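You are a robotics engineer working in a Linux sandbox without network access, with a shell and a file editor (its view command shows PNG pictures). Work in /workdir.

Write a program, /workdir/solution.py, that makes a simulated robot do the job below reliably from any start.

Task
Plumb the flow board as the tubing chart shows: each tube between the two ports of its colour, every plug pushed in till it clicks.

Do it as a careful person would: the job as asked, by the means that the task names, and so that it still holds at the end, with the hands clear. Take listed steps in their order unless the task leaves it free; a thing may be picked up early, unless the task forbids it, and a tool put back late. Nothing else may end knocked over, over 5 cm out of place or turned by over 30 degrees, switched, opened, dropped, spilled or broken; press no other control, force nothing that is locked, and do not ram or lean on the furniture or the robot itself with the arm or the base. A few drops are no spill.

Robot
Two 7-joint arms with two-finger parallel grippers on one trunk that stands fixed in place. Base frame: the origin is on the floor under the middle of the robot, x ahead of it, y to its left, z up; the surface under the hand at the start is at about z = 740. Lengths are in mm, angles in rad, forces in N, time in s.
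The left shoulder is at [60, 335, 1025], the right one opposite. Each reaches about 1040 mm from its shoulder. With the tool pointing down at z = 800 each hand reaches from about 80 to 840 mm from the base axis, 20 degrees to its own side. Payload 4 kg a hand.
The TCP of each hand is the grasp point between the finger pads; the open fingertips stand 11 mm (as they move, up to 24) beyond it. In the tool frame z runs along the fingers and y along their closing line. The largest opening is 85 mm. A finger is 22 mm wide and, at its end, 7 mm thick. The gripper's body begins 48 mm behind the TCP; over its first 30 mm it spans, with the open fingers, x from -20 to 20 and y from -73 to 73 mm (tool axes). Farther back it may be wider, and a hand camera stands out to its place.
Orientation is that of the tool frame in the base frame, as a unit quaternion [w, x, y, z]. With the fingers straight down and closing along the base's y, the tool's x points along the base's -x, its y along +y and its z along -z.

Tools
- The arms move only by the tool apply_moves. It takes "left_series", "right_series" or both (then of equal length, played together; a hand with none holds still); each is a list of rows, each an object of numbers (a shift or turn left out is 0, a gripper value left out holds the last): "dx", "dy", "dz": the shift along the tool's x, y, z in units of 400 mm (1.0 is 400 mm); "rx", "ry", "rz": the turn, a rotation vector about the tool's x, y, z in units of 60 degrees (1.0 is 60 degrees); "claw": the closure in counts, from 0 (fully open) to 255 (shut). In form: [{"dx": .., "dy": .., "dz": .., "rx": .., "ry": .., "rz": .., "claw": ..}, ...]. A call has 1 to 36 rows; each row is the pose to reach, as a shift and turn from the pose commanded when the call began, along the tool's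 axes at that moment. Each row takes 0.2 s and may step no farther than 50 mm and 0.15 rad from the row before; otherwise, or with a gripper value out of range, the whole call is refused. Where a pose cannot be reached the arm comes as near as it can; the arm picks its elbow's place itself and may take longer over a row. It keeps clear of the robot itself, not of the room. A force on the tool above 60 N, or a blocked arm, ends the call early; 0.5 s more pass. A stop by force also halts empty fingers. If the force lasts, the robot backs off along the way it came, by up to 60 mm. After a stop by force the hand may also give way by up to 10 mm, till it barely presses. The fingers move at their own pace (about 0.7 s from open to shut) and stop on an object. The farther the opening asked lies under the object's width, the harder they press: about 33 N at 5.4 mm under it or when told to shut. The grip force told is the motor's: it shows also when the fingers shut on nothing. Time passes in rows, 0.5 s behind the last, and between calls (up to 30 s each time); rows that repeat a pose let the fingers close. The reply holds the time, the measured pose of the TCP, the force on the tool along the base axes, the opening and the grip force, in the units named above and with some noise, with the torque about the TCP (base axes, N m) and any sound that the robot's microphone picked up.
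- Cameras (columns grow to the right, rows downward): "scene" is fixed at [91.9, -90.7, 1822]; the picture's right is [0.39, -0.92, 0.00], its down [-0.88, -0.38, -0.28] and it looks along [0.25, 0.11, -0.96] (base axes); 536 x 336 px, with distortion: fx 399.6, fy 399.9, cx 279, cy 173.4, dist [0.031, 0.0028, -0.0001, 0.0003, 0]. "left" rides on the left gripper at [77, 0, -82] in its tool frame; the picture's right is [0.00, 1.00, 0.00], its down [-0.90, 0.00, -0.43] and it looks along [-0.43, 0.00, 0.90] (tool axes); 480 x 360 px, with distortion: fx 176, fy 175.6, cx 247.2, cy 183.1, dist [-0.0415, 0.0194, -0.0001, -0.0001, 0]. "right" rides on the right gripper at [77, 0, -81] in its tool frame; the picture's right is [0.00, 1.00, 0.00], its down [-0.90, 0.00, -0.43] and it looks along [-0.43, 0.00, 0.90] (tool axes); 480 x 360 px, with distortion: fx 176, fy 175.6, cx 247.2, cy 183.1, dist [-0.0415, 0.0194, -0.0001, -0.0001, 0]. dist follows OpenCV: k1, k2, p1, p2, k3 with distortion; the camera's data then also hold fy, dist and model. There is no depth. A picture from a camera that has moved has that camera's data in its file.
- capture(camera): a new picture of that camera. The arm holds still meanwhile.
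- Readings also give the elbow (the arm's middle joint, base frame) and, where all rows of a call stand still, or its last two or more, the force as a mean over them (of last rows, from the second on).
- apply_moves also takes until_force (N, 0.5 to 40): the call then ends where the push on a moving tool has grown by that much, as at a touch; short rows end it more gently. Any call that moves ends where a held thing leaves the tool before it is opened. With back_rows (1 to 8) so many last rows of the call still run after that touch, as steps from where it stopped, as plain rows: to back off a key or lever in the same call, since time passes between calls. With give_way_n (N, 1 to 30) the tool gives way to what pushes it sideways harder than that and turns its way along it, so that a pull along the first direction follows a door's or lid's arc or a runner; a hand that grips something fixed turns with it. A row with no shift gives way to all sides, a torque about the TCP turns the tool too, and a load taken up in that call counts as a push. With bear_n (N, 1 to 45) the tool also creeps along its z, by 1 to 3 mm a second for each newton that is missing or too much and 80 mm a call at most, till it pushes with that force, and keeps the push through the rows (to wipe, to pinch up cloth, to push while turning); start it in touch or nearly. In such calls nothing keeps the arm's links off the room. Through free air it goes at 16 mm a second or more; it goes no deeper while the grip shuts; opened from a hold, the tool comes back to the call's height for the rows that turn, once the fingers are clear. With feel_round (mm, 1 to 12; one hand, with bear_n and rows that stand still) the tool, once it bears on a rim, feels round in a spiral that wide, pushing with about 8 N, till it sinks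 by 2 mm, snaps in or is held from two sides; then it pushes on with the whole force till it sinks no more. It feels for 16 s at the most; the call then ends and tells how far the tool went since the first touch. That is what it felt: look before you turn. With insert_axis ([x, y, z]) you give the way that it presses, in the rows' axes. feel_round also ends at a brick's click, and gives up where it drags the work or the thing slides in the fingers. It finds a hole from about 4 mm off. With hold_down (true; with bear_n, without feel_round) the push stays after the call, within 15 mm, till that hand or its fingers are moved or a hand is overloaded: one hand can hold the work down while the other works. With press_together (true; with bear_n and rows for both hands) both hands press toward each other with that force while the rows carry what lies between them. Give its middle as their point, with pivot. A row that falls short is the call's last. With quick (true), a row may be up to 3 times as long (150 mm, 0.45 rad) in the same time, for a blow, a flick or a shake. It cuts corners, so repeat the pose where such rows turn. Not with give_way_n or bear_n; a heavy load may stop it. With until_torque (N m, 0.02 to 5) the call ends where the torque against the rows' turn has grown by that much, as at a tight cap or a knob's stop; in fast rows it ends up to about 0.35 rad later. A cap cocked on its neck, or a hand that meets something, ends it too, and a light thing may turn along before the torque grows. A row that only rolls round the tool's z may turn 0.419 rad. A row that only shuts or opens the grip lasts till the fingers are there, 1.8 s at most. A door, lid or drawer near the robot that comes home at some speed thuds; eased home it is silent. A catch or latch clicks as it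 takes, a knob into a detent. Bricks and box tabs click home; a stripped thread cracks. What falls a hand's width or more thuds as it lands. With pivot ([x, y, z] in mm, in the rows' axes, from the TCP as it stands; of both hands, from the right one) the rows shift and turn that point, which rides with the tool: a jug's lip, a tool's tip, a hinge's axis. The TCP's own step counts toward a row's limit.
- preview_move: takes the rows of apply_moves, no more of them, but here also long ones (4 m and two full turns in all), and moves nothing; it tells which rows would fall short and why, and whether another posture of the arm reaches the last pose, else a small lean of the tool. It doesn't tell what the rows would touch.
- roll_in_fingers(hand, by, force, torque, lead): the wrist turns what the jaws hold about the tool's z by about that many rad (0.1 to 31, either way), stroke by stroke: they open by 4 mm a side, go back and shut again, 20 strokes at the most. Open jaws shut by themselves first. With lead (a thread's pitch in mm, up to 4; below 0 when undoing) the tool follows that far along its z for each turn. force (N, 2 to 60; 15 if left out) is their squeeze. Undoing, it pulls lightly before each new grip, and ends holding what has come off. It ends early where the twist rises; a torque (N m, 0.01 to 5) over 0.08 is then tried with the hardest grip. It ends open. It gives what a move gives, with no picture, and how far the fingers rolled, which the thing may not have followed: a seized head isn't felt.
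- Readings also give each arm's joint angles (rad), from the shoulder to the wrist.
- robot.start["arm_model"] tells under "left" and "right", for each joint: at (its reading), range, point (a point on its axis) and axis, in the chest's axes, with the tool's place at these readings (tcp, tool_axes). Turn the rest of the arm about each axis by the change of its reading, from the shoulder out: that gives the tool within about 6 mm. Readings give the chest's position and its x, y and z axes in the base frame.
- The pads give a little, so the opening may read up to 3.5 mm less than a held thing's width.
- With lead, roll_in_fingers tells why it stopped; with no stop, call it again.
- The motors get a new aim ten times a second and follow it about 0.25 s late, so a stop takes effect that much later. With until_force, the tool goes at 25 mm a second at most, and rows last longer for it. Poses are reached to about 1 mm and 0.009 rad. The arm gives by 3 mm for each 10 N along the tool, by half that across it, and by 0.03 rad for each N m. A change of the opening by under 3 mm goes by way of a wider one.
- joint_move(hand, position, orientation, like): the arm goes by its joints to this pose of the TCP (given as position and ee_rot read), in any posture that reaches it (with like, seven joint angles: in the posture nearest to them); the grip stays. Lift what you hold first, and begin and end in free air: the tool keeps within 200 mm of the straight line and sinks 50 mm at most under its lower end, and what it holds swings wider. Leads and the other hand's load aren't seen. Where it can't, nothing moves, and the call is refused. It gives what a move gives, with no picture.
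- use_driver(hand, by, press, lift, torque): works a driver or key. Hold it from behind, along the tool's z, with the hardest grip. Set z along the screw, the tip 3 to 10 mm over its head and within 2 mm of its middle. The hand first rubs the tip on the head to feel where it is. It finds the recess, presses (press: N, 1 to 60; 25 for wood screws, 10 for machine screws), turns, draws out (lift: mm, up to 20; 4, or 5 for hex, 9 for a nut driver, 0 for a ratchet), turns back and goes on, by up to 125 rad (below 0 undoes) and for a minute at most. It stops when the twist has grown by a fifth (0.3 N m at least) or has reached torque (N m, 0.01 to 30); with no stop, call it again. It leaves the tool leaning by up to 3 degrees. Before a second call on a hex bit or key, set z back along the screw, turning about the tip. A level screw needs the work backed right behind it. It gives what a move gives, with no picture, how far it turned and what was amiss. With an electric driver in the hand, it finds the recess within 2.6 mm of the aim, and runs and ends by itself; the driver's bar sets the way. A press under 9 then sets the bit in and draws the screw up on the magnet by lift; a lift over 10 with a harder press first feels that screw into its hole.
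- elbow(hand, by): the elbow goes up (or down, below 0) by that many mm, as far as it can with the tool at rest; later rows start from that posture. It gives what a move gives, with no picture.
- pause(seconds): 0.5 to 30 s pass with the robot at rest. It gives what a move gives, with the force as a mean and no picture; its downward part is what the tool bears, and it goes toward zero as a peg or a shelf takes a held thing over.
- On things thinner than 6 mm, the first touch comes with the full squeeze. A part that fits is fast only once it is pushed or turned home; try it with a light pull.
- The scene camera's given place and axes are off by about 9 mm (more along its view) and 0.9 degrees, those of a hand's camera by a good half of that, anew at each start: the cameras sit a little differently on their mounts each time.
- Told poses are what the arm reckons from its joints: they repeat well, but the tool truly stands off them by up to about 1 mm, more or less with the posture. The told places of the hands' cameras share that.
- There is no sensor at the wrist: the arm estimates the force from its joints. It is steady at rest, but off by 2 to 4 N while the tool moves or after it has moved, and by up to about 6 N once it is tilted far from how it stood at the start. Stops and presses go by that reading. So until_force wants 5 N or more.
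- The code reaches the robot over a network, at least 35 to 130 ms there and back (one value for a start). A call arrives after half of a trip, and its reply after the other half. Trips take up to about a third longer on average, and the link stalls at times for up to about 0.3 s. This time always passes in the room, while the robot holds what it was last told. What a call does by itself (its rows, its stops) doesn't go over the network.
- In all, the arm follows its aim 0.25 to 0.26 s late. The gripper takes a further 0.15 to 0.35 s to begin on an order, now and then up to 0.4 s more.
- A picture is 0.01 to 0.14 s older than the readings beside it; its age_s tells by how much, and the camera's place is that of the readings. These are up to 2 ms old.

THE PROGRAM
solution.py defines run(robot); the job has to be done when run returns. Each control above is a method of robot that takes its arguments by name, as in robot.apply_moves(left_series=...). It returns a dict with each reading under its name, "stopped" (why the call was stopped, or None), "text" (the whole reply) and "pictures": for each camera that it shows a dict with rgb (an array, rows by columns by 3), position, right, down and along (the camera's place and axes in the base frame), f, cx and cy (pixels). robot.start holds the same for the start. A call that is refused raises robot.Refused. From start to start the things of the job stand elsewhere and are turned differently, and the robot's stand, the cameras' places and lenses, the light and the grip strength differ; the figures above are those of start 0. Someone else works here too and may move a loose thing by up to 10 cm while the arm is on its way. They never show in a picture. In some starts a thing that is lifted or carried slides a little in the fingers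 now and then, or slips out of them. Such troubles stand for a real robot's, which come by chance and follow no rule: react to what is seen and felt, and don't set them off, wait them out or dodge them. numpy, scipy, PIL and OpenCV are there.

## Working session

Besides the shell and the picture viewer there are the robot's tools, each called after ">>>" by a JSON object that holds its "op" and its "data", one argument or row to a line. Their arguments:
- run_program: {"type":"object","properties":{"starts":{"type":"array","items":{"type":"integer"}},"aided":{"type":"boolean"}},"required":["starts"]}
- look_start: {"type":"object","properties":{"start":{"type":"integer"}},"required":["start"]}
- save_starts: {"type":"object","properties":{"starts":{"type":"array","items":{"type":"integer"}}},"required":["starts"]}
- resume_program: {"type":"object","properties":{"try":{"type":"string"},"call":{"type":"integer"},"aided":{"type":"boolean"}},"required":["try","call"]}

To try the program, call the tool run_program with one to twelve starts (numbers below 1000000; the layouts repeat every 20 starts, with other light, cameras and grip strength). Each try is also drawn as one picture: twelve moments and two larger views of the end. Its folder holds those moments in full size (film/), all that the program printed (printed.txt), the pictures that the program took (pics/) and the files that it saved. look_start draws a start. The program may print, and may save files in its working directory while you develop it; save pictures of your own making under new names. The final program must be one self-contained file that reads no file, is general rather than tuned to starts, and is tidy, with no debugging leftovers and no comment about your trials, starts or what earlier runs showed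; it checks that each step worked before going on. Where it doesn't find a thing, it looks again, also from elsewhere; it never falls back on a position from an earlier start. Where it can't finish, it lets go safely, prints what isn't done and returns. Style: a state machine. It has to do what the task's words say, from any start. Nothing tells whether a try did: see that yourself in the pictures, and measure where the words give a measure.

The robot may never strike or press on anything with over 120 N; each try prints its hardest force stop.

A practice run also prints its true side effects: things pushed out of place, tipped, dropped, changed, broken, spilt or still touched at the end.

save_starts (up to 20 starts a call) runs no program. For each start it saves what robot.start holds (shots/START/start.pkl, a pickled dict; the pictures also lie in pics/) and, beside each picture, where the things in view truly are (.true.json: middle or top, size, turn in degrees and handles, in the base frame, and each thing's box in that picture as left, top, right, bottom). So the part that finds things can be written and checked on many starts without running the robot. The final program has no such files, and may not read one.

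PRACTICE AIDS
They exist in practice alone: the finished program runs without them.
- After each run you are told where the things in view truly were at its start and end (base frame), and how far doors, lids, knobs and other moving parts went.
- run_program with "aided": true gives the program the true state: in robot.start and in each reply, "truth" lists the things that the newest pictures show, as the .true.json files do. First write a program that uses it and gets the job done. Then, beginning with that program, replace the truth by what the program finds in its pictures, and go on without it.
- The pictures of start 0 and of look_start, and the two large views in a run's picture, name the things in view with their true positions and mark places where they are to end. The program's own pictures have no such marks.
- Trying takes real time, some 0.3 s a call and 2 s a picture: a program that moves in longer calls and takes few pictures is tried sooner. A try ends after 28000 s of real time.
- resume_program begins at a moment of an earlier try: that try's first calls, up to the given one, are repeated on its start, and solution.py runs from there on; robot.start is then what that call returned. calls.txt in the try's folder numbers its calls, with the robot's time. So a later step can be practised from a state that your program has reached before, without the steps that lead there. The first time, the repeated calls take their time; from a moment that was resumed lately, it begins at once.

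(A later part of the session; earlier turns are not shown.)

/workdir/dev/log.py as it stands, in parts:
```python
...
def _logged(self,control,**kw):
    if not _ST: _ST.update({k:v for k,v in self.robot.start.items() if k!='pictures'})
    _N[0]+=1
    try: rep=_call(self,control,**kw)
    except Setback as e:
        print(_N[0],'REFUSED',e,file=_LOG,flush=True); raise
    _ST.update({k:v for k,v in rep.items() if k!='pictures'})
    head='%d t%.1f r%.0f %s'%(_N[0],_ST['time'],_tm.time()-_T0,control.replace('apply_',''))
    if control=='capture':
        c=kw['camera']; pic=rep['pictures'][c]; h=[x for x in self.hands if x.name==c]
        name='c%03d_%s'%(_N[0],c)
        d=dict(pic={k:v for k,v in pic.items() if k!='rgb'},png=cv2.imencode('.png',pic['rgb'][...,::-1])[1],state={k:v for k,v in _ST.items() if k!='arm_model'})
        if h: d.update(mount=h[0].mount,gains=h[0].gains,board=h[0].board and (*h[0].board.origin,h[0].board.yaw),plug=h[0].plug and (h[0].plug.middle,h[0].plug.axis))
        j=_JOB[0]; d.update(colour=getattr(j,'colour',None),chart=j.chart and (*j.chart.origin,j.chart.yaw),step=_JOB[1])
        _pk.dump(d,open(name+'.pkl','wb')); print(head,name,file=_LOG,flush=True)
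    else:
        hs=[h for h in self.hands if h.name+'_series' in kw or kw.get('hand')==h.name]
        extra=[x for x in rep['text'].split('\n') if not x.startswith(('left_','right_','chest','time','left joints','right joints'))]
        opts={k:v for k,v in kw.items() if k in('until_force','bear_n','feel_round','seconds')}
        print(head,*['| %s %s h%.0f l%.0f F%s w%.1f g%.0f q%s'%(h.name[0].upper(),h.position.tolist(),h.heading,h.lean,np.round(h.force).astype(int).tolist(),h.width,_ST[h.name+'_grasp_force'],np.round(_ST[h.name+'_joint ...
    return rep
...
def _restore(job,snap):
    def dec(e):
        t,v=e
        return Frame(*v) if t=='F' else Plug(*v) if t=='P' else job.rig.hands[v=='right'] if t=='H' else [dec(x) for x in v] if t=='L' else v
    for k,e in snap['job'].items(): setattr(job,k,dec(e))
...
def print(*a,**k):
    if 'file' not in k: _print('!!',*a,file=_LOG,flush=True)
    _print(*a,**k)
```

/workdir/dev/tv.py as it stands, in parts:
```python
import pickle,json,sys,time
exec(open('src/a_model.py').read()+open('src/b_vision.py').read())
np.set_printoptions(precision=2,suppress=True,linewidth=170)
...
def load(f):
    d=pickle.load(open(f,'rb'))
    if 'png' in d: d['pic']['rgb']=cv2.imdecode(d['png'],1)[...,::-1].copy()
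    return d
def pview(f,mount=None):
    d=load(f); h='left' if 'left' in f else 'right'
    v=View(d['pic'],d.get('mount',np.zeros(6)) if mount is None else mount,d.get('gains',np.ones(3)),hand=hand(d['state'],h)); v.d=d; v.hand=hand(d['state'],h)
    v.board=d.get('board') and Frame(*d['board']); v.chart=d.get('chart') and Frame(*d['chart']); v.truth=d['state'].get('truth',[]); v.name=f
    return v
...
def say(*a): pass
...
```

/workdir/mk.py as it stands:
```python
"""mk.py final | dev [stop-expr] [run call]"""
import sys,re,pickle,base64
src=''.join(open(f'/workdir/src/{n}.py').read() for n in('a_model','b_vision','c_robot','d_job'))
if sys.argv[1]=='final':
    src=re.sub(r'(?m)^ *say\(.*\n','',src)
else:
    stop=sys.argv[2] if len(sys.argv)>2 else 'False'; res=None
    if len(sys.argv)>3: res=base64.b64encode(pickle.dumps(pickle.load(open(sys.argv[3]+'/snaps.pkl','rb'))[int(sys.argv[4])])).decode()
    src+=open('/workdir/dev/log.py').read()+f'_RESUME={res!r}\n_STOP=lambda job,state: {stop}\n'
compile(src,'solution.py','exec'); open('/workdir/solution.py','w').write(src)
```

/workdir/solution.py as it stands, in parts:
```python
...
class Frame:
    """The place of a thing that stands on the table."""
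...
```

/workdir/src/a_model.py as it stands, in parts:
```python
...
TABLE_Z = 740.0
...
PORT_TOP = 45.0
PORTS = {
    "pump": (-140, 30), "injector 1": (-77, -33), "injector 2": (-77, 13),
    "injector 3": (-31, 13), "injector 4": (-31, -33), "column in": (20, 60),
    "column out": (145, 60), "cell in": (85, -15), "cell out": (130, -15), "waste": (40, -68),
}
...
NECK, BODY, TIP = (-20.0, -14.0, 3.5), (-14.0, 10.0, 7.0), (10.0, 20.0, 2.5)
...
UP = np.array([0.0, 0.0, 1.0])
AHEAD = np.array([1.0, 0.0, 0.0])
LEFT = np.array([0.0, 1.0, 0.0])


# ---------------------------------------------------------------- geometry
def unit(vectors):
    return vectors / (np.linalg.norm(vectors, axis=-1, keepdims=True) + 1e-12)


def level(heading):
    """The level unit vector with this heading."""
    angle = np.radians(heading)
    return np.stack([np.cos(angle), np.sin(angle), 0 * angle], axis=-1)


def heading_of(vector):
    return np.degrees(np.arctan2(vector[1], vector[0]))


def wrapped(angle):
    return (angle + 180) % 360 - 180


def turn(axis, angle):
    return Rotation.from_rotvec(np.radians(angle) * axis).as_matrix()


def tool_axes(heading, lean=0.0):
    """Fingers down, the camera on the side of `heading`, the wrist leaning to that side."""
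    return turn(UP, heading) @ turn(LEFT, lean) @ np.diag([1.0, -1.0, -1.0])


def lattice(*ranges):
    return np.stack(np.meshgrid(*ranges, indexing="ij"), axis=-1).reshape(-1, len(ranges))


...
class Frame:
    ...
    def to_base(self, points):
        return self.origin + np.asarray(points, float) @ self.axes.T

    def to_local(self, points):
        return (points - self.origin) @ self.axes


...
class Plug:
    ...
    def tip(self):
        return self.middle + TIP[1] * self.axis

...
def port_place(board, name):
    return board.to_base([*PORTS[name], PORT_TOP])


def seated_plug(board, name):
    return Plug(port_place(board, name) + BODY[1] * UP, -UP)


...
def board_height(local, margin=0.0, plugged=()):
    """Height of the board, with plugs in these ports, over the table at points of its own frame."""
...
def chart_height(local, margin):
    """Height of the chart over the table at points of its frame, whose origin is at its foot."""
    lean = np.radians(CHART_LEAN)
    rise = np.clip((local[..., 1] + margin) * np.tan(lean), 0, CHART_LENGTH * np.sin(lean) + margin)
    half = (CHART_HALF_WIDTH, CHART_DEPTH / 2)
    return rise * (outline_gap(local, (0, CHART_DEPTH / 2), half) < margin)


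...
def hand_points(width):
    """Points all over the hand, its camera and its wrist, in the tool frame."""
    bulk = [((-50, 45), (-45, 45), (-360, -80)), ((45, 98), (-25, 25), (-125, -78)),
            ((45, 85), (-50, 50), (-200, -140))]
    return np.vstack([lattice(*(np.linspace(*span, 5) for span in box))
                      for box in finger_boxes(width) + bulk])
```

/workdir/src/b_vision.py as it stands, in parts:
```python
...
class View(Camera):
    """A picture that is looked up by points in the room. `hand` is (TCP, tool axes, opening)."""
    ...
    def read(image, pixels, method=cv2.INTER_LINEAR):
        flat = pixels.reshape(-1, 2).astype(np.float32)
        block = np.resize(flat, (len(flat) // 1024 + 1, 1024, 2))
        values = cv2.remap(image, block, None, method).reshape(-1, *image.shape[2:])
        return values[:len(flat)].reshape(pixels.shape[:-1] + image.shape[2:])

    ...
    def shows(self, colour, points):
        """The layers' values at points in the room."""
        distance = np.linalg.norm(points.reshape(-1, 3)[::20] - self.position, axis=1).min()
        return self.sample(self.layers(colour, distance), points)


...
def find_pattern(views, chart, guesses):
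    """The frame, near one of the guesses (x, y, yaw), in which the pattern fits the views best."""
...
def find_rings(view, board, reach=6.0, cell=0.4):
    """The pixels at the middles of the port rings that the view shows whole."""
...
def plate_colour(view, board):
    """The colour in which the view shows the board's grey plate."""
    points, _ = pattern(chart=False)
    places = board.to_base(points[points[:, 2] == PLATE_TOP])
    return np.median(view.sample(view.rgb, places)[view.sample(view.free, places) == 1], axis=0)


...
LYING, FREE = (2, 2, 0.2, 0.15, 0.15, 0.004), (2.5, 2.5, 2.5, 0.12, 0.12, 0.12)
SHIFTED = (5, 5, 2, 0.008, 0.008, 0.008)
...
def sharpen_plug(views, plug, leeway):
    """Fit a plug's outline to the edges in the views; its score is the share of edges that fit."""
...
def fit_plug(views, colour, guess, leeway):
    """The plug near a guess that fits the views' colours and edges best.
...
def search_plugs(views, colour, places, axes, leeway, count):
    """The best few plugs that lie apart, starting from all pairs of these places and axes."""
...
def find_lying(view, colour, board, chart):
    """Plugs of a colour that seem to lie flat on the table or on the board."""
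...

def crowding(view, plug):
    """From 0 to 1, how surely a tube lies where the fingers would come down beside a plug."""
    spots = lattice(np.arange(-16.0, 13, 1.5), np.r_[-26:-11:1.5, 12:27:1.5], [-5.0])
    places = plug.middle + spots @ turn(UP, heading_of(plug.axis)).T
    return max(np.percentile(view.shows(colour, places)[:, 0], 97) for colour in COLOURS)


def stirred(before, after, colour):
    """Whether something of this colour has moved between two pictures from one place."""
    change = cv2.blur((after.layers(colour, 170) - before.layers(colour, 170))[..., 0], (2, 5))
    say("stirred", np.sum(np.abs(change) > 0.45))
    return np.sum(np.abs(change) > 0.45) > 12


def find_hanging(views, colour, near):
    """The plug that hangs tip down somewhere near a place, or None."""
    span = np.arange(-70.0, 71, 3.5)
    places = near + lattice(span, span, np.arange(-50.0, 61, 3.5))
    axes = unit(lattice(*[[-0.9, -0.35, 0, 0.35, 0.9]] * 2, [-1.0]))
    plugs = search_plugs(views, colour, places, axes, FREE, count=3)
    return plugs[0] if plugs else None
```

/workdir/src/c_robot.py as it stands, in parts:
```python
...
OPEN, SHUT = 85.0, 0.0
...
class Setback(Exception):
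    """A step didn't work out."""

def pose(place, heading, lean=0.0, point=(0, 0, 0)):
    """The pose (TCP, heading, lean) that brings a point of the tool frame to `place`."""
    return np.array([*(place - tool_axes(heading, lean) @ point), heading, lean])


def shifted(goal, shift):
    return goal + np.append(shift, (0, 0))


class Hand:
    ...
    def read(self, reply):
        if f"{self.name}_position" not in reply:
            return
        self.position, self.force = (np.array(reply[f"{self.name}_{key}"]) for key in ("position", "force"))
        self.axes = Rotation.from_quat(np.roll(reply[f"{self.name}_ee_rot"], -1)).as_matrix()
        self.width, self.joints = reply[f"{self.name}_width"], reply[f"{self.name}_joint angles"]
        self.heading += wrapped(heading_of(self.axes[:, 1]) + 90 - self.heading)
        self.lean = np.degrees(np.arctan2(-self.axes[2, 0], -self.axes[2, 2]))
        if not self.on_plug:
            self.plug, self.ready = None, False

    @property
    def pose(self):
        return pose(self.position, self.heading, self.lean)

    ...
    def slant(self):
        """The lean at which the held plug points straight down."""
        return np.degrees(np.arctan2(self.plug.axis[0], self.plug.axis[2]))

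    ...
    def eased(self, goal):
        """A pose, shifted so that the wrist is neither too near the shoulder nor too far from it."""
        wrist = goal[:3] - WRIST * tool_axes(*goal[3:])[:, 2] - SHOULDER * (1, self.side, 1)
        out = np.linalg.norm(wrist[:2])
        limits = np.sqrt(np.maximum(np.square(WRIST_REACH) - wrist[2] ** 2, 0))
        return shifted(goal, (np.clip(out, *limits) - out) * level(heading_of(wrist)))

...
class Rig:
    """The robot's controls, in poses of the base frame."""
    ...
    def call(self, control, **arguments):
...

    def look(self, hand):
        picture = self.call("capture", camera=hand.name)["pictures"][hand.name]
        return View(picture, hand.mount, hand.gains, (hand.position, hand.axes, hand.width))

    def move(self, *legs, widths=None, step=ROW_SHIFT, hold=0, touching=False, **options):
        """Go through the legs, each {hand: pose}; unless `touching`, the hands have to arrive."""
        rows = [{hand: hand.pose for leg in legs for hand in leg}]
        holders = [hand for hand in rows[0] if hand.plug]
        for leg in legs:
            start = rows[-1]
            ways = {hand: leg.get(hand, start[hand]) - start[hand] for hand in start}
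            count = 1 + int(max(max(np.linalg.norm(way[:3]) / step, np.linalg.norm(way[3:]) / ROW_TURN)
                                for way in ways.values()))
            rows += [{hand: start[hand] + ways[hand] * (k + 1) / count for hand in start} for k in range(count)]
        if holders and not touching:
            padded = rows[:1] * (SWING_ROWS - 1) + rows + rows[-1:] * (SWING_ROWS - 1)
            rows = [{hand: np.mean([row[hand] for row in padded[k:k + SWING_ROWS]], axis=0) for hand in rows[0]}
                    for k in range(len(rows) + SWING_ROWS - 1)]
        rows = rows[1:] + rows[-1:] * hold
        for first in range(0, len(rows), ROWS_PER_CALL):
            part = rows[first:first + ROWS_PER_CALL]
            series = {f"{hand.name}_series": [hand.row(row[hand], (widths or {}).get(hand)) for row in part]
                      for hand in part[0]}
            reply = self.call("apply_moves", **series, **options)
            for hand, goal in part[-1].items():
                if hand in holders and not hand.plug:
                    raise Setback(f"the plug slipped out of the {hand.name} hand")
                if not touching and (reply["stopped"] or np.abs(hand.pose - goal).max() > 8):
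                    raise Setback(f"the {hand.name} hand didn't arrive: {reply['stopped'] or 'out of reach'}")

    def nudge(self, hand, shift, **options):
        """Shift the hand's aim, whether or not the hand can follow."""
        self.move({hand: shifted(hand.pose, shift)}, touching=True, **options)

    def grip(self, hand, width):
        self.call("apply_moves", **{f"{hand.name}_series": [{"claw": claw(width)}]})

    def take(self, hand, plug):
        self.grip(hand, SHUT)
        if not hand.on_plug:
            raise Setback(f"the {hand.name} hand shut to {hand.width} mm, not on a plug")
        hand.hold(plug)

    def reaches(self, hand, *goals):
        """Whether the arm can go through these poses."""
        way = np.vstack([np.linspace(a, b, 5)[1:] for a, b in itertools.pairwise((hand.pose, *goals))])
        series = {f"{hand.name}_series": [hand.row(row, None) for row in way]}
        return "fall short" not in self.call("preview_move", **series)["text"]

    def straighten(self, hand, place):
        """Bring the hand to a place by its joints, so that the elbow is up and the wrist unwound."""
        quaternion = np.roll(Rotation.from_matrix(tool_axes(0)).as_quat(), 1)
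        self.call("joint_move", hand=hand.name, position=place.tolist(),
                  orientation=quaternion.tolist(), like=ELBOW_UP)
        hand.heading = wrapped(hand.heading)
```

View /workdir/v/a.png

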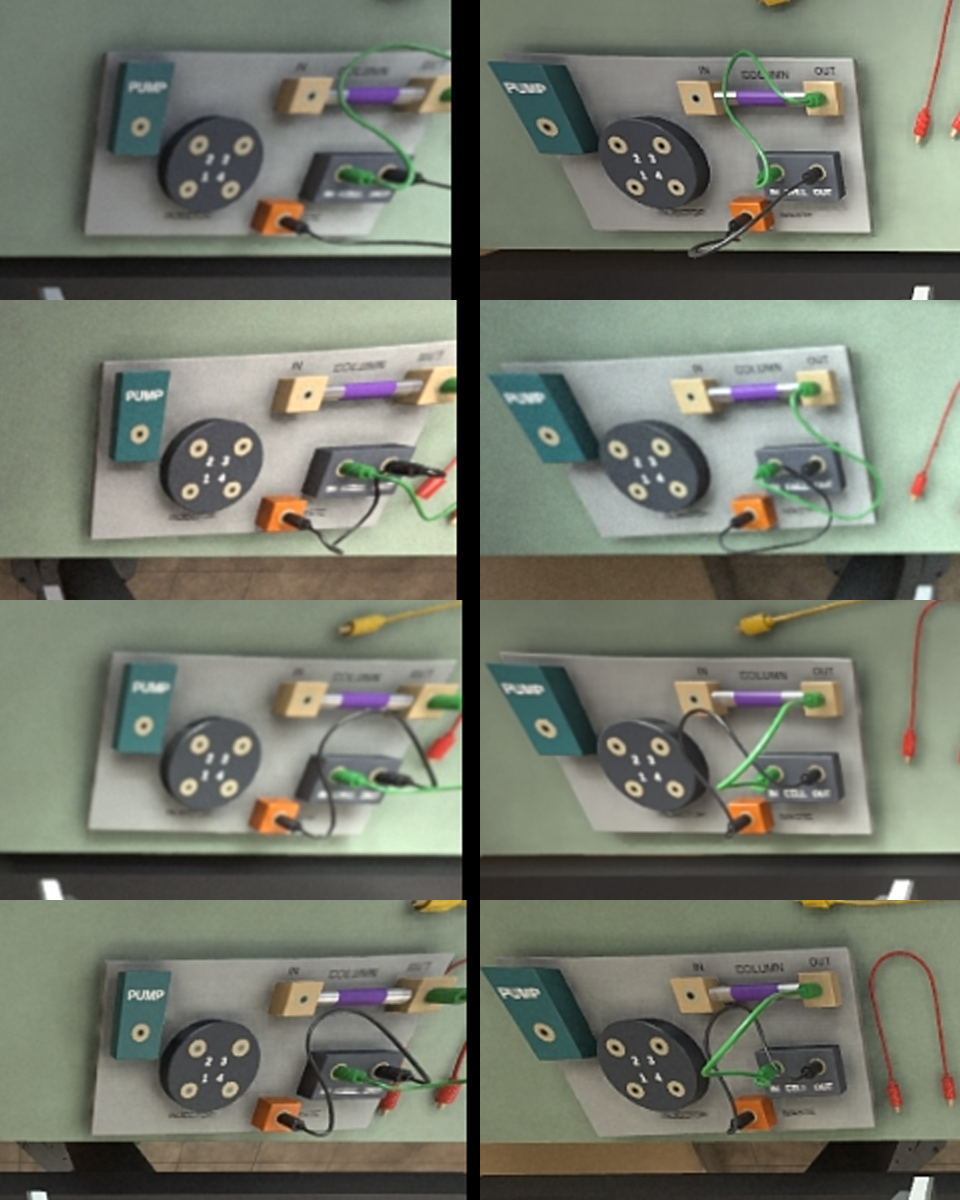

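```bash
cd /workdir && cp -r src src_v2 && python - <<'E'
import re
def sub(f,a,b,n=1):
    s=open(f).read(); assert s.count(a)>=1,(f,a); open(f,'w').write(s.replace(a,b) if n==0 else s.replace(a,b,n))
A,B,C='src/a_model.py','src/b_vision.py','src/c_robot.py'
sub(A,'''def tool_axes(heading, lean=0.0):
    """Fingers down, the camera on the side of `heading`, the wrist leaning to that side."""
    return turn(UP, heading) @ turn(LEFT, lean) @ np.diag([1.0, -1.0, -1.0])''',
'''def tool_axes(heading, roll=0.0, lean=0.0):
    """Fingers down, the camera on the side of `heading`; the wrist leans to that side and rolls across."""
    return turn(UP, heading) @ turn(AHEAD, roll) @ turn(LEFT, lean) @ FINGERS_DOWN''')
sub(A,'LEFT = np.array([0.0, 1.0, 0.0])\n','LEFT = np.array([0.0, 1.0, 0.0])\nFINGERS_DOWN = np.diag([1.0, -1.0, -1.0])\n')
sub(C,'''def pose(place, heading, lean=0.0, point=(0, 0, 0)):
    """The pose (TCP, heading, lean) that brings a point of the tool frame to `place`."""
    return np.array([*(place - tool_axes(heading, lean) @ point), heading, lean])''',
'''def pose(place, heading, lean=0.0, point=(0, 0, 0), roll=0.0):
    """The pose (TCP, heading, roll, lean) that brings a point of the tool frame to `place`."""
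    return np.array([*(place - tool_axes(heading, roll, lean) @ point), heading, roll, lean])''')
sub(C,'np.append(shift, (0, 0))','np.append(shift, (0, 0, 0))')
sub(C,'''        self.heading += wrapped(heading_of(self.axes[:, 1]) + 90 - self.heading)
        self.lean = np.degrees(np.arctan2(-self.axes[2, 0], -self.axes[2, 2]))
        if not self.on_plug:
            self.plug, self.ready = None, False
''','''        heading, self.roll, self.lean = Rotation.from_matrix(self.axes @ FINGERS_DOWN).as_euler("ZXY", True)
        self.heading += wrapped(heading - self.heading)
        self.ready = self.ready and self.on_plug
        if not 1 < self.width < 2 * BODY[2] + 3:
            self.plug = None
''')
sub(C,'return pose(self.position, self.heading, self.lean)','return pose(self.position, self.heading, self.lean, roll=self.roll)')
sub(C,'''    def look(self, hand):
        picture = self.call("capture", camera=hand.name)["pictures"][hand.name]
        return View(picture, hand.mount, hand.gains, (hand.position, hand.axes, hand.width))
''','''    def capture(self, camera):
        return self.call("capture", camera=camera)["pictures"][camera]

    def look(self, hand):
        return View(self.capture(hand.name), hand.mount, hand.gains, (hand.position, hand.axes, hand.width))
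''')
sub(C,'holders = [hand for hand in rows[0] if hand.plug]','holders = [hand for hand in rows[0] if hand.plug and hand.on_plug]')
sub(C,'''                if hand in holders and not hand.plug:
                    raise Setback(f"the plug slipped out of the {hand.name} hand")''','''                if hand in holders and not hand.on_plug:
                    raise Setback(f"the plug slipped from the {hand.name} hand")''')
sub(B,'''def crowding(view, plug):''','''def find_propped(views, colour, seen):
    """The plug that only seems to lie flat in the first view, or None."""
    ray = unit(seen.middle - views[0].position)
    places = seen.middle + np.outer(np.arange(-70, 50, 2), ray)
    axes = unit(seen.axis + np.outer(np.linspace(-1.2, 1.2, 9), ray))
    return next(iter(search_plugs(views, colour, places, axes, FREE, count=2)), None)


def crowding(view, plug):''')
sub(B,'''    plugs = search_plugs(views, colour, places, axes, FREE, count=3)
    return plugs[0] if plugs else None''','''    return next(iter(search_plugs(views, colour, places, axes, FREE, count=3)), None)''')
E
cat > src/d_job.py <<'E'


# ---------------------------------------------------------------- the job

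TUBE_ORDER = ("black", "green", "blue", "yellow", "red")
PARK_Z, PARK_ASIDE = 1070.0, 290.0
BENCH_HALF = 590.0
CARRY_STEP, PAIR_STEP = 26.0, 13.0
AJAR = 30.0
# Ways to take a lying plug: the camera toward its tip (1) or its tube (-1), the hand's lean,
# the plug's place between the pads, and a bonus. The first way leaves the plug ready.
GRASPS = [(1, -48, (-1.5, 0, 25), 0.3), (-1, 0, (-2, 0, 19), 0.06), (-1, 25, (0.5, 0, 22), 0.04),
          (1, 0, (2, 0, 19), 0.02), (-1, -25, (-3, 0, 21), 0.0)]
# A hanging plug is taken at this height, with this place between the pads and this slant.
CATCH_Z, CATCH_POINT, CATCH_SLANT = 975.0, (4.0, 0.0, 20.2), 40.0
PORT_HEADING = 70.0
# How far the arm is asked to go beyond where it is held up; it pushes with about 3 N a mm.
GENTLE, FIRM = 4.5, 8.0
SETBACKS_PER_TUBE = 12


class State(Enum):
    FIND_BOARD = auto()
    CALIBRATE = auto()
    READ_CHART = auto()
    CHOOSE_TUBE = auto()
    PICK_UP = auto()
    CATCH = auto()
    SWAP = auto()
    PLUG_IN = auto()
    CHECK = auto()
    RECOVER = auto()
    UNPLUG = auto()
    PUT_DOWN = auto()
    FINISH = auto()
    DONE = auto()


def grasp_pose(hand, plug, grasp):
    sense, lean, point, _ = grasp
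    heading = hand.side * 40 + wrapped(heading_of(sense * plug.axis) - hand.side * 40)
    return pose(plug.middle, heading, lean, point)


def catch_pose(plug, heading):
    """The pose for taking a plug that points down, with the gripper clear of its tube."""
    ahead, aside, up = plug.axis @ turn(UP, heading)
    roll, tilt = np.degrees([np.arctan2(aside, -up), np.arcsin(-ahead)])
    lean = min(CATCH_SLANT + max(tilt, 0), CATCH_SLANT + tilt + 7, 65)
    return pose(plug.middle, heading, lean, CATCH_POINT, np.clip(roll, -35, 35))


def port_pose(hand, place):
    """The pose at which the held plug stands upright with its tip at a place."""
    return pose(place, hand.side * PORT_HEADING, hand.slant, hand.plug.tip)


class Job:
    """The state machine: each state is the method of its name, which returns the next state."""

    def __init__(self, robot):
        self.rig = Rig(robot)
        self.hands = self.rig.hands
        self.board = self.chart = self.routes = self.colour = self.failed = None
        self.seated = set()
        self.setbacks = Counter()  # by tube, and by tube and state
        self.pushes = Counter()  # by port
        self.missed = []  # places at which taking a plug has been tried
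        self.hang_z = CATCH_Z

    def step(self, state):
        try:
            return getattr(self, state.name.lower())()
        except Setback as setback:
            print(f"{state.name.lower()} ({self.colour or 'setting up'}): {setback}")
        self.failed = state
        self.setbacks.update([self.colour, (self.colour, state)])
        return State.RECOVER if self.setbacks[self.colour] < SETBACKS_PER_TUBE + 3 else State.FINISH

    def next_for_tube(self):
        """The state that brings the tube in work on, from how its two plugs are now."""
        seated = len(self.seated.intersection(self.routes[self.colour]))
        held = sum(hand.plug is not None for hand in self.hands)
        if seated == 2:
            return State.CHOOSE_TUBE
        if seated + sum(hand.ready for hand in self.hands) == 2:
            return State.PLUG_IN
        return State.UNPLUG if seated else (State.PICK_UP, State.CATCH, State.SWAP)[held]

    def parking(self, hand, ahead=0.0, aside=PARK_ASIDE, z=PARK_Z):
        return np.array([self.board.origin[0] + ahead, self.board.origin[1] + hand.side * aside, z])

    def park(self, *hands):
        up = {hand: hand.eased(shifted(hand.pose, UP * max(0, 1000 - hand.position[2]))) for hand in hands}
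        self.rig.move(up, {hand: pose(self.parking(hand), 0) for hand in hands})
        for hand in hands:
            if abs(hand.joints[2]) > 0.4:
                self.rig.straighten(hand, self.parking(hand))

    def withdraw(self, hand):
        """Let go, and draw the fingers straight back so that they hook no tube."""
        self.rig.grip(hand, max(hand.width, AJAR))
        if hand.position[2] < 1040:
            away = shifted(hand.pose, -100 * hand.axes[:, 2])
            self.rig.move({hand: away}, {hand: hand.eased(shifted(away, hand.side * 40 * LEFT + 80 * UP))},
                          step=30, touching=True)

    # -- getting to know the place

    def find_board(self):
        rig = self.rig
        guesses = lattice(np.arange(240, 621, 20), np.arange(-300, 301, 20), np.arange(-120, -59, 12))
        for ahead, aside in ((430, 330), (350, 140), (540, 140)):
            views = [View(rig.capture("scene"))] + [rig.look(hand) for hand in self.hands]
            board, quality = find_pattern(views, False, guesses)
            say("board", board.origin, board.yaw, quality)
            rig.move({hand: shifted(hand.pose, UP * (PARK_Z - hand.position[2])) for hand in self.hands})
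            if quality > 0.45:
                self.board = board
                return State.CALIBRATE
            rig.move({hand: pose(np.array([ahead, hand.side * aside, PARK_Z]), 0) for hand in self.hands})
        raise Setback("the board isn't to be seen")

    def calibrate(self):
        for hand in self.hands:
            self.rig.straighten(hand, self.parking(hand))
        for hand in self.hands:
            sightings, colours = [], []
            for heading, lean, distance, aside in ((0, 0, 200, 0), (-50, 0, 130, 0), (35, 25, 110, 0),
                                                   (65, 25, 100, -20), (100, 25, 100, 30), (65, 0, 70, 60)):
                target = self.board.to_base([-hand.side * aside, 0, 0])
                target[2] = TABLE_Z + PORT_TOP
                self.rig.move({hand: pose(target, hand.side * heading, lean, (30, 0, distance))}, hold=2)
                view = self.rig.look(hand)
                seen, _ = find_pattern([view], False, [(*self.board.origin[:2], self.board.yaw)])
                rings = find_rings(view, seen)
                if len(rings) >= 3:
                    sightings.append((view.picture, rings))
                    colours.append(plate_colour(view, seen))
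            self.park(hand)
            if len(sightings) < 4:
                raise Setback(f"the {hand.name} camera doesn't see the ports")
            board, mount, error = calibrate(sightings, self.board)
            say("calibrated", board.origin, board.yaw, mount[:3], np.degrees(mount[3:]), error, len(sightings))
            if error > 0.3:
                raise Setback(f"the {hand.name} camera's views of the ports don't agree")
            grey = np.median(colours, axis=0)
            hand.mount, hand.gains = mount, hand.gains * grey.mean() / grey
            self.board = hand.board = board
        return State.READ_CHART

    def read_chart(self):
        x, y, _ = self.board.origin
        guesses = lattice(x + np.arange(110, 360, 20), y + np.arange(-300, 301, 20), np.arange(-126, -53, 12))
        for aside, hand in itertools.product((0, 130), self.hands):
            self.rig.move({hand: pose(self.parking(hand, 70, aside, 1050), 0, -48)}, hold=1)
            view = self.rig.look(hand)
            self.park(hand)
            self.chart, quality = find_pattern([view], True, guesses)
            self.routes = read_chart(view, self.chart) if quality > 0.5 else None
            say("chart", self.chart.origin, self.chart.yaw, quality, self.routes)
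            if self.routes:
                return State.CHOOSE_TUBE
        raise Setback("the chart can't be read")

    def choose_tube(self):
        """Take the tubes from right to left on the board; one that makes trouble waits for the rest."""
        waiting = [colour for colour in TUBE_ORDER if not self.seated.issuperset(self.routes[colour])
                   and self.setbacks[colour] < SETBACKS_PER_TUBE]
        if not waiting:
            return State.CHECK
        self.colour = min(waiting, key=lambda colour: self.setbacks[colour, State.PICK_UP] // 3)
        return self.next_for_tube()

    # -- taking a tube from where it lies

    def room(self, goal):
        """How many mm, up to 16, the hand keeps from the board and the chart in a pose."""
        points = goal[:3] + hand_points(AJAR) @ tool_axes(*goal[3:]).T
        by_board, by_chart = self.board.to_local(points), self.chart.to_local(points)
        if np.abs(points[:, 1] - self.board.origin[1]).max() > BENCH_HALF:
            return 0
        heights = (np.maximum(board_height(by_board, gap, self.seated), chart_height(by_chart, 2 * gap + 6))
                   for gap in range(0, 16, 2))
        return 2 * sum(np.all(height <= np.maximum(by_board[:, 2], 0)) for height in heights)

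    def choices(self, hand, view, plugs):
        """(merit, plug, grasp) for the ways to take these plugs, the most promising first."""
        found = []
        for plug in plugs:
            misses = sum(plug.distance(place) < 12 for place in self.missed)
            merit = min(plug.score, 0.7) - 0.2 * crowding(view, plug) - 0.3 * misses
            rooms = [(self.room(grasp_pose(hand, plug, grasp)), grasp) for grasp in GRASPS]
            found += [(merit + grasp[3] * (-1) ** misses - 0.6 / room, plug, grasp) for room, grasp in rooms if room]
            say("choices", plug, merit, [int(room) for room, _ in rooms])
        return sorted(found, key=lambda choice: -choice[0])

    def sighted_plugs(self):
        """Places where a plug of the tube in work seems to lie, each with the hand for it."""
        self.park(*self.hands)
        for ahead, aside, heading in ((0, PARK_ASIDE, 0), (-20, 110, 60), (0, 430, 30), (90, 200, 0)):
            self.rig.move({hand: pose(self.parking(hand, ahead, aside), hand.side * heading) for hand in self.hands},
                          widths=dict.fromkeys(self.hands, OPEN), hold=1)
            sighted = []
            for view in [self.rig.look(hand) for hand in self.hands]:
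                for plug in find_lying(view, self.colour, self.board, self.chart):
                    hand = self.hands[int(plug.middle[1] < self.board.origin[1])]
                    if plug.score > 0.15:
                        sighted += [(merit - grasp[3] / 2, hand, plug.middle)
                                    for merit, _, grasp in self.choices(hand, view, [plug])[:1]]
            for _, hand, place in sorted(sighted, key=lambda entry: -entry[0])[:2]:
                yield hand, place

    def look_closely(self, hand, place):
        """Go above the best plug near a place; the plug as two near views show it, and its grasp."""
        rig = self.rig
        rig.move({hand: hand.eased(pose(place + 170 * UP, hand.side * 70))}, widths={hand: 60}, hold=1)
        views = [rig.look(hand)]
        plugs = [plug for plug in find_lying(views[0], self.colour, hand.board, self.chart)
                 if plug.distance(place) < 150]
        plugs = [plug for plug in plugs if plug.score > max(0.25, 0.6 * plugs[0].score)]
        for _, seen, grasp in self.choices(hand, views[0], plugs):
            goal = grasp_pose(hand, seen, grasp)
            if rig.reaches(hand, shifted(goal, 55 * UP), goal):
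                break
        else:
            return None
        rig.move({hand: shifted(goal, 55 * UP)}, hold=1)
        views.append(rig.look(hand))
        plug = fit_plug(views, self.colour, seen, LYING)
        say("fit", plug, grasp)
        if plug.score < 0.45:
            plug = find_propped(views, self.colour, seen)
            say("propped", plug)
        return (plug, grasp) if plug and plug.score > 0.38 and self.room(grasp_pose(hand, plug, grasp)) else None

    def pick_up(self):
        rig = self.rig
        for hand, place in self.sighted_plugs():
            if found := self.look_closely(hand, place):
                break
            self.missed.append(place)
            self.park(hand)
        else:
            raise Setback("no plug of this tube can be got at")
        plug, grasp = found
        plug.middle[2] = max(plug.middle[2], hand.board.origin[2] + BODY[2])
        self.missed.append(plug.middle)
        goal = grasp_pose(hand, plug, grasp)
        goal[3] = hand.heading + wrapped(goal[3] - hand.heading)
        rig.move({hand: shifted(goal, 35 * UP)}, widths={hand: AJAR}, hold=2)
        rig.move({hand: goal}, touching=True, until_force=10)
        rig.take(hand, plug)
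        say("held", hand.plug, hand.ready)
        high = pose(plug.middle + 340 * UP - 50 * plug.axis, np.clip(hand.heading, -130, 130))
        rig.move({hand: shifted(hand.pose, 60 * UP)}, {hand: hand.eased(high)}, step=CARRY_STEP)
        say(rig.look(hand).focal)
        return self.next_for_tube()

    # -- getting both plugs ready

    def catch_place(self, holder):
        return np.array([np.clip(self.board.origin[0] + 20, 385, 430), holder.side * 50, CATCH_Z])

    def hanging_pose(self, hand):
        """The pose at which the held tube arches toward the other hand, down to the catch place."""
        if hand.slant > 0:
            heading, lean, aside = hand.side * 90, np.clip(hand.slant - 27, 12, 30), 42
        else:
            heading, lean, aside = -hand.side * 90, -25, -52
        drop = np.interp(abs(hand.slant - lean), (0, 27, 65, 90), (235, 264, 283, 295))
        return pose(self.catch_place(hand) + aside * level(heading) + drop * UP, heading, lean, hand.plug.middle)

    def wait_till_still(self, hand):
        """A view of the hanging tube at rest."""
        view = self.rig.look(hand)
        for seconds in (0.7, 2.2, 0.7, 4.2, 0.7, 6.2, 0.7, 8.2, 0.7):
            self.rig.call("pause", seconds=seconds)
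            before, view = view, self.rig.look(hand)
            if not stirred(before, view, self.colour):
                break
        return view

    def sight_hanging(self, hand, place):
        """The plug that hangs near a place, and the two views that show it."""
        for headings in hand.side * np.array([(55, 105), (40, 88), (70, 115)]):
            first, second = (pose(place + 70 * level(h), h, CATCH_SLANT, CATCH_POINT) for h in headings)
            self.rig.move({hand: shifted(first, hand.side * 70 * LEFT)}, {hand: first}, widths={hand: OPEN}, hold=3)
            views = [self.wait_till_still(hand)]
            self.rig.move({hand: second}, hold=1)
            views.append(self.rig.look(hand))
            if not self.rig.other(hand).plug:
                raise Setback("the tube slipped from the hand that held it up")
            plug = find_hanging(views, self.colour, place)
            say("hanging", plug, place)
            if plug and plug.score > 0.36:
                return plug, views
            if plug and plug.score > 0.15:
                place = plug.middle
        raise Setback("the hanging plug isn't to be seen")

    def catch(self):
        rig = self.rig
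        holder = next(hand for hand in self.hands if hand.plug)
        hand, high = rig.other(holder), self.hanging_pose(holder)
        aside = np.clip(holder.position[1] - high[1], -220, 220)
        detour = [{holder: holder.eased(shifted(high, aside * LEFT))}] if abs(aside) > 60 else []
        rig.move(*detour, {holder: high}, step=CARRY_STEP)
        place = self.catch_place(holder)
        for heading in hand.side * np.array([85, 50, 105]):
            plug, views = self.sight_hanging(hand, place)
            goal = catch_pose(plug, heading)
            outside = shifted(goal, 40 * level(heading))
            rig.move({hand: outside}, {hand: goal}, widths={hand: 45}, step=20, hold=1)
            views.append(rig.look(hand))
            now = fit_plug(views[2:], self.colour, plug, SHIFTED)
            say("now", plug, now, now.distance(plug.middle))
            if now.score > 0.5 and now.distance(plug.middle) < 6:
                break
            rig.move({hand: outside})
            place = plug.middle
        else:
            raise Setback("the hanging plug doesn't stay between the fingers")
        rig.grip(hand, 26)
        rig.take(hand, sharpen_plug(views, plug, FREE) if now.distance(plug.middle) < 2.5 else now)
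        say("held", hand.plug, hand.ready)
        self.hang_z = plug.middle[2]
        say(rig.look(hand).focal)
        if not hand.ready:
            raise Setback(f"the plug sits askew in the {hand.name} hand")
        return self.next_for_tube()

    def swap(self):
        """The hand with the better hold goes up, and the other lets its plug hang."""
        rig = self.rig
        giver, keeper = sorted(self.hands, key=lambda hand: (hand.ready, hand.on_plug, -hand.position[2]))
        low = np.append(self.catch_place(keeper)[:2], self.hang_z + 55) + giver.side * 55 * LEFT
        lean = np.copysign(35, giver.slant)
        rig.move({keeper: self.hanging_pose(keeper), giver: pose(low, giver.heading, lean, giver.plug.middle)},
                 step=PAIR_STEP)
        rig.grip(giver, 50)
        away = shifted(giver.pose, -50 * giver.axes[:, 2])
        rig.move({giver: away}, {giver: shifted(away, giver.side * 90 * LEFT)}, step=CARRY_STEP)
        return self.next_for_tube()

    # -- plugging in

    def port_of(self, hand):
        """The port of the tube in work that lies on this hand's side."""
        return sorted(self.routes[self.colour], key=PORTS.get)[self.hands.index(hand)]

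    def plug_in(self):
        """The right hand goes first, so that the left one tips the loop away from the free ports."""
        rig = self.rig
        *waiting, hand = [hand for hand in self.hands if hand.ready]
        name = self.port_of(hand)
        port = port_place(hand.board, name)
        legs = [{hand: port_pose(hand, port + height * UP),
                 **{other: port_pose(other, port + (height + 50) * UP + other.side * 160 * LEFT)
                    for other in waiting}} for height in ((150, 25) if waiting else (70, 25))]
        rig.move(*legs, step=PAIR_STEP, hold=1)
        say(rig.look(hand).focal)
        if self.pushes[name]:
            self.sweep(hand, port, hand.heading + (130, 180, 230, 0)[self.pushes[name] % 4])
        self.pushes[name] += 1
        if not self.push_home(hand, port):
            rig.nudge(hand, 40 * UP, step=10)
            hand.ready = self.pushes[name] % 2 == 1
            raise Setback(f"the plug didn't click in the port '{name}'")
        self.seated.add(name)
        self.withdraw(hand)
        return self.next_for_tube()

    def sweep(self, hand, port, heading):
        """Brush aside, with the plug's tip, any tube that lies over the port."""
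        way = ((-16, 25), (-16, 3), (22, 3), (0, 8))
        self.rig.move(*({hand: port_pose(hand, port + out * level(heading) + up * UP)} for out, up in way),
                      step=8, touching=True, until_force=12)

    def push_home(self, hand, port):
        """Push the plug in, feeling round for the hole if it misses. Did it click?"""
        rig = self.rig
        rig.heard = ""
        above = {hand: port_pose(hand, port + 3 * UP)}
        for _ in range(2):
            rig.move(above, step=5, hold=1, touching=True, until_force=12)
        say("above", hand.tip - port)
        if self.press(hand, port, GENTLE):
            return True
        say(rig.look(hand).focal)
        rig.move({hand: port_pose(hand, port + (max(hand.tip[2] - port[2], 0) + 3) * UP)}, touching=True)
        rig.nudge(hand, 0 * UP, hold=3, bear_n=12, feel_round=5, insert_axis=hand.plug.axis.tolist())
        say("felt", hand.tip - port)
        return self.press(hand, port, FIRM)

    def press(self, hand, port, limit):
        """Push down till the plug clicks or doesn't yield, firmly once its tip is in. Did it click?"""
        rig, aim = self.rig, hand.position[2]
        while "snap" not in rig.heard and port[2] - hand.tip[2] < 18:
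            if hand.position[2] - aim > (FIRM if port[2] - hand.tip[2] > 2.5 else limit):
                break
            rig.nudge(hand, -3.5 * UP, step=2)
            aim -= 3.5
            say("press", hand.tip - port, hand.position[2] - aim, hand.force)
        say("pushed", hand.tip - port, rig.heard)
        rig.nudge(hand, max(hand.position[2] - aim - 1, 0) * UP)
        return "snap" in rig.heard

    def check(self):
        self.park(*self.hands)
        for hand in self.hands:
            for heading, lean, aside in ((0, 15, 70), (60, 35, 70), (115, 35, 70), (115, 35, -40)):
                self.rig.move({hand: hand.eased(pose(self.board.to_base([-hand.side * aside, 0, PORT_TOP]), hand.side * heading, lean, (30, 0, 200)))}, widths={hand: OPEN}, hold=1)
                self.rig.look(hand)
            self.park(hand)
        return State.FINISH

    # -- when something has gone wrong

    def recover(self):
        """Get the empty hands clear, and start afresh where a step keeps failing."""
        if not self.routes:
            return State.FIND_BOARD if self.setbacks[None] < 3 else State.FINISH
        if self.failed is State.CHECK:
            return State.FINISH
        for hand in self.hands:
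            if not hand.plug:
                self.withdraw(hand)
                if self.failed is State.RECOVER:
                    self.rig.straighten(hand, self.parking(hand))
                self.park(hand)
        if not any(hand.plug for hand in self.hands):
            return State.CHOOSE_TUBE
        repeated = self.failed in (State.CATCH, State.SWAP) and self.setbacks[self.colour, self.failed] % 2 == 0
        if repeated or self.setbacks[self.colour] >= SETBACKS_PER_TUBE:
            return State.PUT_DOWN
        return self.next_for_tube()

    def unplug(self):
        """Draw the tube's seated plug out again, so that its other plug can be taken anew."""
        rig = self.rig
        hand = next(hand for hand in self.hands if self.port_of(hand) in self.seated)
        other, plug = rig.other(hand), seated_plug(hand.board, self.port_of(hand))
        if other.plug:
            rig.move({other: port_pose(other, plug.middle + 80 * UP + other.side * 160 * LEFT)}, step=PAIR_STEP)
        heading = hand.side * (PORT_HEADING + (0, 25, -25)[self.setbacks[self.colour, State.UNPLUG] % 3])
        goal = catch_pose(plug, heading)
        outside = shifted(goal, 30 * level(heading) + 20 * UP)
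        rig.move({hand: shifted(outside, 40 * level(heading) + 160 * UP)}, {hand: outside}, widths={hand: AJAR})
        for _ in range(2):
            rig.move({hand: goal}, step=5, touching=True, until_force=12)
        say(rig.look(hand).focal)
        rig.take(hand, plug)
        self.seated.remove(self.port_of(hand))
        rig.nudge(hand, 20 * UP, step=4)
        rig.move({holder: shifted(holder.pose, 130 * UP) for holder in self.hands if holder.plug}, step=PAIR_STEP)
        say(rig.look(hand).focal)
        return self.next_for_tube()

    def put_down(self):
        """Let go of the tube: where it is if one end is seated, else on the table beside the board."""
        rig = self.rig
        holders = sorted((hand for hand in self.hands if hand.plug), key=lambda hand: hand.position[2])
        for hand in holders:
            if hand is holders[-1] and not self.seated.intersection(self.routes[self.colour]):
                heading = np.copysign(90, hand.heading)
                rig.move({hand: hand.eased(shifted(hand.pose, max(1200 - hand.position[2], 0) * UP))},
                         {hand: hand.eased(pose(self.parking(hand, z=1200), heading))},
                         {hand: pose(self.parking(hand), heading)},
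                         {hand: pose(self.parking(hand, aside=430, z=TABLE_Z + 55), heading)}, step=CARRY_STEP)
            self.withdraw(hand)
            self.park(hand)
        return State.CHOOSE_TUBE

    def finish(self):
        for hand in self.hands if self.board else ():
            try:
                self.withdraw(hand)
                self.park(hand)
            except Setback as setback:
                print(f"finish: {setback}")
        undone = [colour for colour in TUBE_ORDER if not (self.routes and self.seated.issuperset(self.routes[colour]))]
        print(f"Not plumbed: {', '.join(undone)}." if undone else "All tubes are plumbed as the chart shows.")
        return State.DONE


def run(robot):
    job = Job(robot)
    state = State.FIND_BOARD
    while state is not State.DONE:
        state = job.step(state)
E
sed -i "s/'| %s %s h%.0f l%.0f F%s/'| %s %s h%.0f r%.0f l%.0f F%s/; s/h.heading,h.lean,np.round(h.force)/h.heading,h.roll,h.lean,np.round(h.force)/" dev/log.py
python mk.py dev "sum(v for k,v in job.setbacks.items() if not isinstance(k,tuple))>=5" && cat > /tmp/t.py <<'E'
exec(open('dev/tv.py').read())
for r in sorted(glob.glob('runs/01[79]_*')):
    f=[f for f in sorted(glob.glob(r+'/c*.pkl')) if pickle.load(open(f,'rb')).get('step')=='READ_CHART'][:1]
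    g=sorted(glob.glob(r+'/c*.pkl'))[-1]
    if f: print(r,read_chart(pview(f[0]),pview(g).chart))
R=tool_axes(80,20,45); print(Rotation.from_matrix(R@FINGERS_DOWN).as_euler('ZXY',True))
exec(open('src/c_robot.py').read()+open('src/d_job.py').read())
p=Plug(np.array([400,50,975.]),unit(np.array([0.4,-0.2,-1])))
g=catch_pose(p,85); print(g, p.axis@tool_axes(*g[3:]))
E
python /tmp/t.py; ls runs/019_start5/*.pkl | tail -2; grep -n "_snap\b\|def enc" -A3 dev/log.py | head -20
```

```text
runs/017_start0 {'red': ['pump', 'injector 1'], 'yellow': ['injector 2', 'injector 3'], 'green': ['column out', 'cell in'], 'blue': ['injector 4', 'column in'], 'black': ['cell out', 'waste']}
runs/017_start12 {'red': ['pump', 'injector 1'], 'yellow': ['injector 2', 'injector 3'], 'green': ['column out', 'cell in'], 'blue': ['injector 4', 'column in'], 'black': ['cell out', 'waste']}
runs/017_start14 {'red': ['pump', 'injector 1'], 'yellow': ['injector 2', 'injector 3'], 'green': ['column out', 'cell in'], 'blue': ['injector 4', 'column in'], 'black': ['cell out', 'waste']}
runs/017_start16 {'red': ['pump', 'injector 1'], 'yellow': ['injector 2', 'injector 3'], 'green': ['column out', 'cell in'], 'blue': ['injector 4', 'column in'], 'black': ['cell out', 'waste']}
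runs/017_start3 {'red': ['pump', 'injector 1'], 'yellow': ['injector 2', 'injector 3'], 'green': ['column out', 'cell in'], 'blue': ['injector 4', 'column in'], 'black': ['cell out', 'waste']}
runs/017_start5 {'red': ['pump', 'injector 1'], 'yellow': ['injector 2', 'injector 3'], 'green': ['column out', 'cell in'], 'blue': ['injector 4', 'column in'], 'black': ['cell out', 'waste']}
runs/019_start0 {'red': ['pump', 'injector 1'], 'yellow': ['injector 2', 'injector 3'], 'green': ['column out', 'cell in'], 'blue': ['injector 4', 'column in'], 'black': ['cell out', 'waste']}
runs/019_start11 {'red': ['pump', 'injector 1'], 'yellow': ['injector 2', 'injector 3'], 'green': ['column out', 'cell in'], 'blue': ['injector 4', 'column in'], 'black': ['cell out', 'waste']}
runs/019_start14 {'red': ['pump', 'injector 1'], 'yellow': ['injector 2', 'injector 3'], 'green': ['column out', 'cell in'], 'blue': ['injector 4', 'column in'], 'black': ['cell out', 'waste']}
runs/019_start16 {'red': ['pump', 'injector 1'], 'yellow': ['injector 2', 'injector 3'], 'green': ['column out', 'cell in'], 'blue': ['injector 4', 'column in'], 'black': ['cell out', 'waste']}
runs/019_start5 {'red': ['pump', 'injector 1'], 'yellow': ['injector 2', 'injector 3'], 'green': ['column out', 'cell in'], 'blue': ['injector 4', 'column in'], 'black': ['cell out', 'waste']}
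runs/019_start8 {'red': ['pump', 'injector 1'], 'yellow': ['injector 2', 'injector 3'], 'green': ['column out', 'cell in'], 'blue': ['injector 4', 'column in'], 'black': ['cell out', 'waste']}
[80. 20. 45.]
[394.84  63.02 990.1   85.   -22.58  48.63] [0.64 0.   0.77]
runs/019_start5/c220_right.pkl
runs/019_start5/snaps.pkl
32:def _snap(job):
33-    def fr(f): return f and (*f.origin,f.yaw)
34:    def enc(v):
35-        if isinstance(v,Frame): return ('F',fr(v))
36-        if isinstance(v,Plug): return ('P',(v.middle,v.axis,v.score))
37-        if isinstance(v,Hand): return ('H',v.name)
--
55:    _SNAPS[_N[0]]=dict(_snap(self),state=state.name,n=_N[0]); _pk.dump(_SNAPS,open('snaps.pkl','wb'))
56-    print('==',state.name,getattr(self,'colour',None),'after call',_N[0],file=_LOG,flush=True)
57-    if _STOP(self,state): return State.DONE
58-    return _step(self,state)
```

```bash
cd /workdir && python - <<'E'
s=open('dev/log.py').read()
s=s.replace("        if isinstance(v,Hand): return ('H',v.name)\n","        if isinstance(v,Hand): return ('H',v.name)\n        if isinstance(v,State): return ('S',v.name)\n")
s=s.replace("return Frame(*v) if t=='F'","return State[v] if t=='S' else Frame(*v) if t=='F'")
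open('dev/log.py','w').write(s)
E
python mk.py dev "sum(v for k,v in job.setbacks.items() if not isinstance(k,tuple))>=5" && python -m pyflakes solution.py 2>&1 | head
```

```text
python3.13: No module named pyflakes
```

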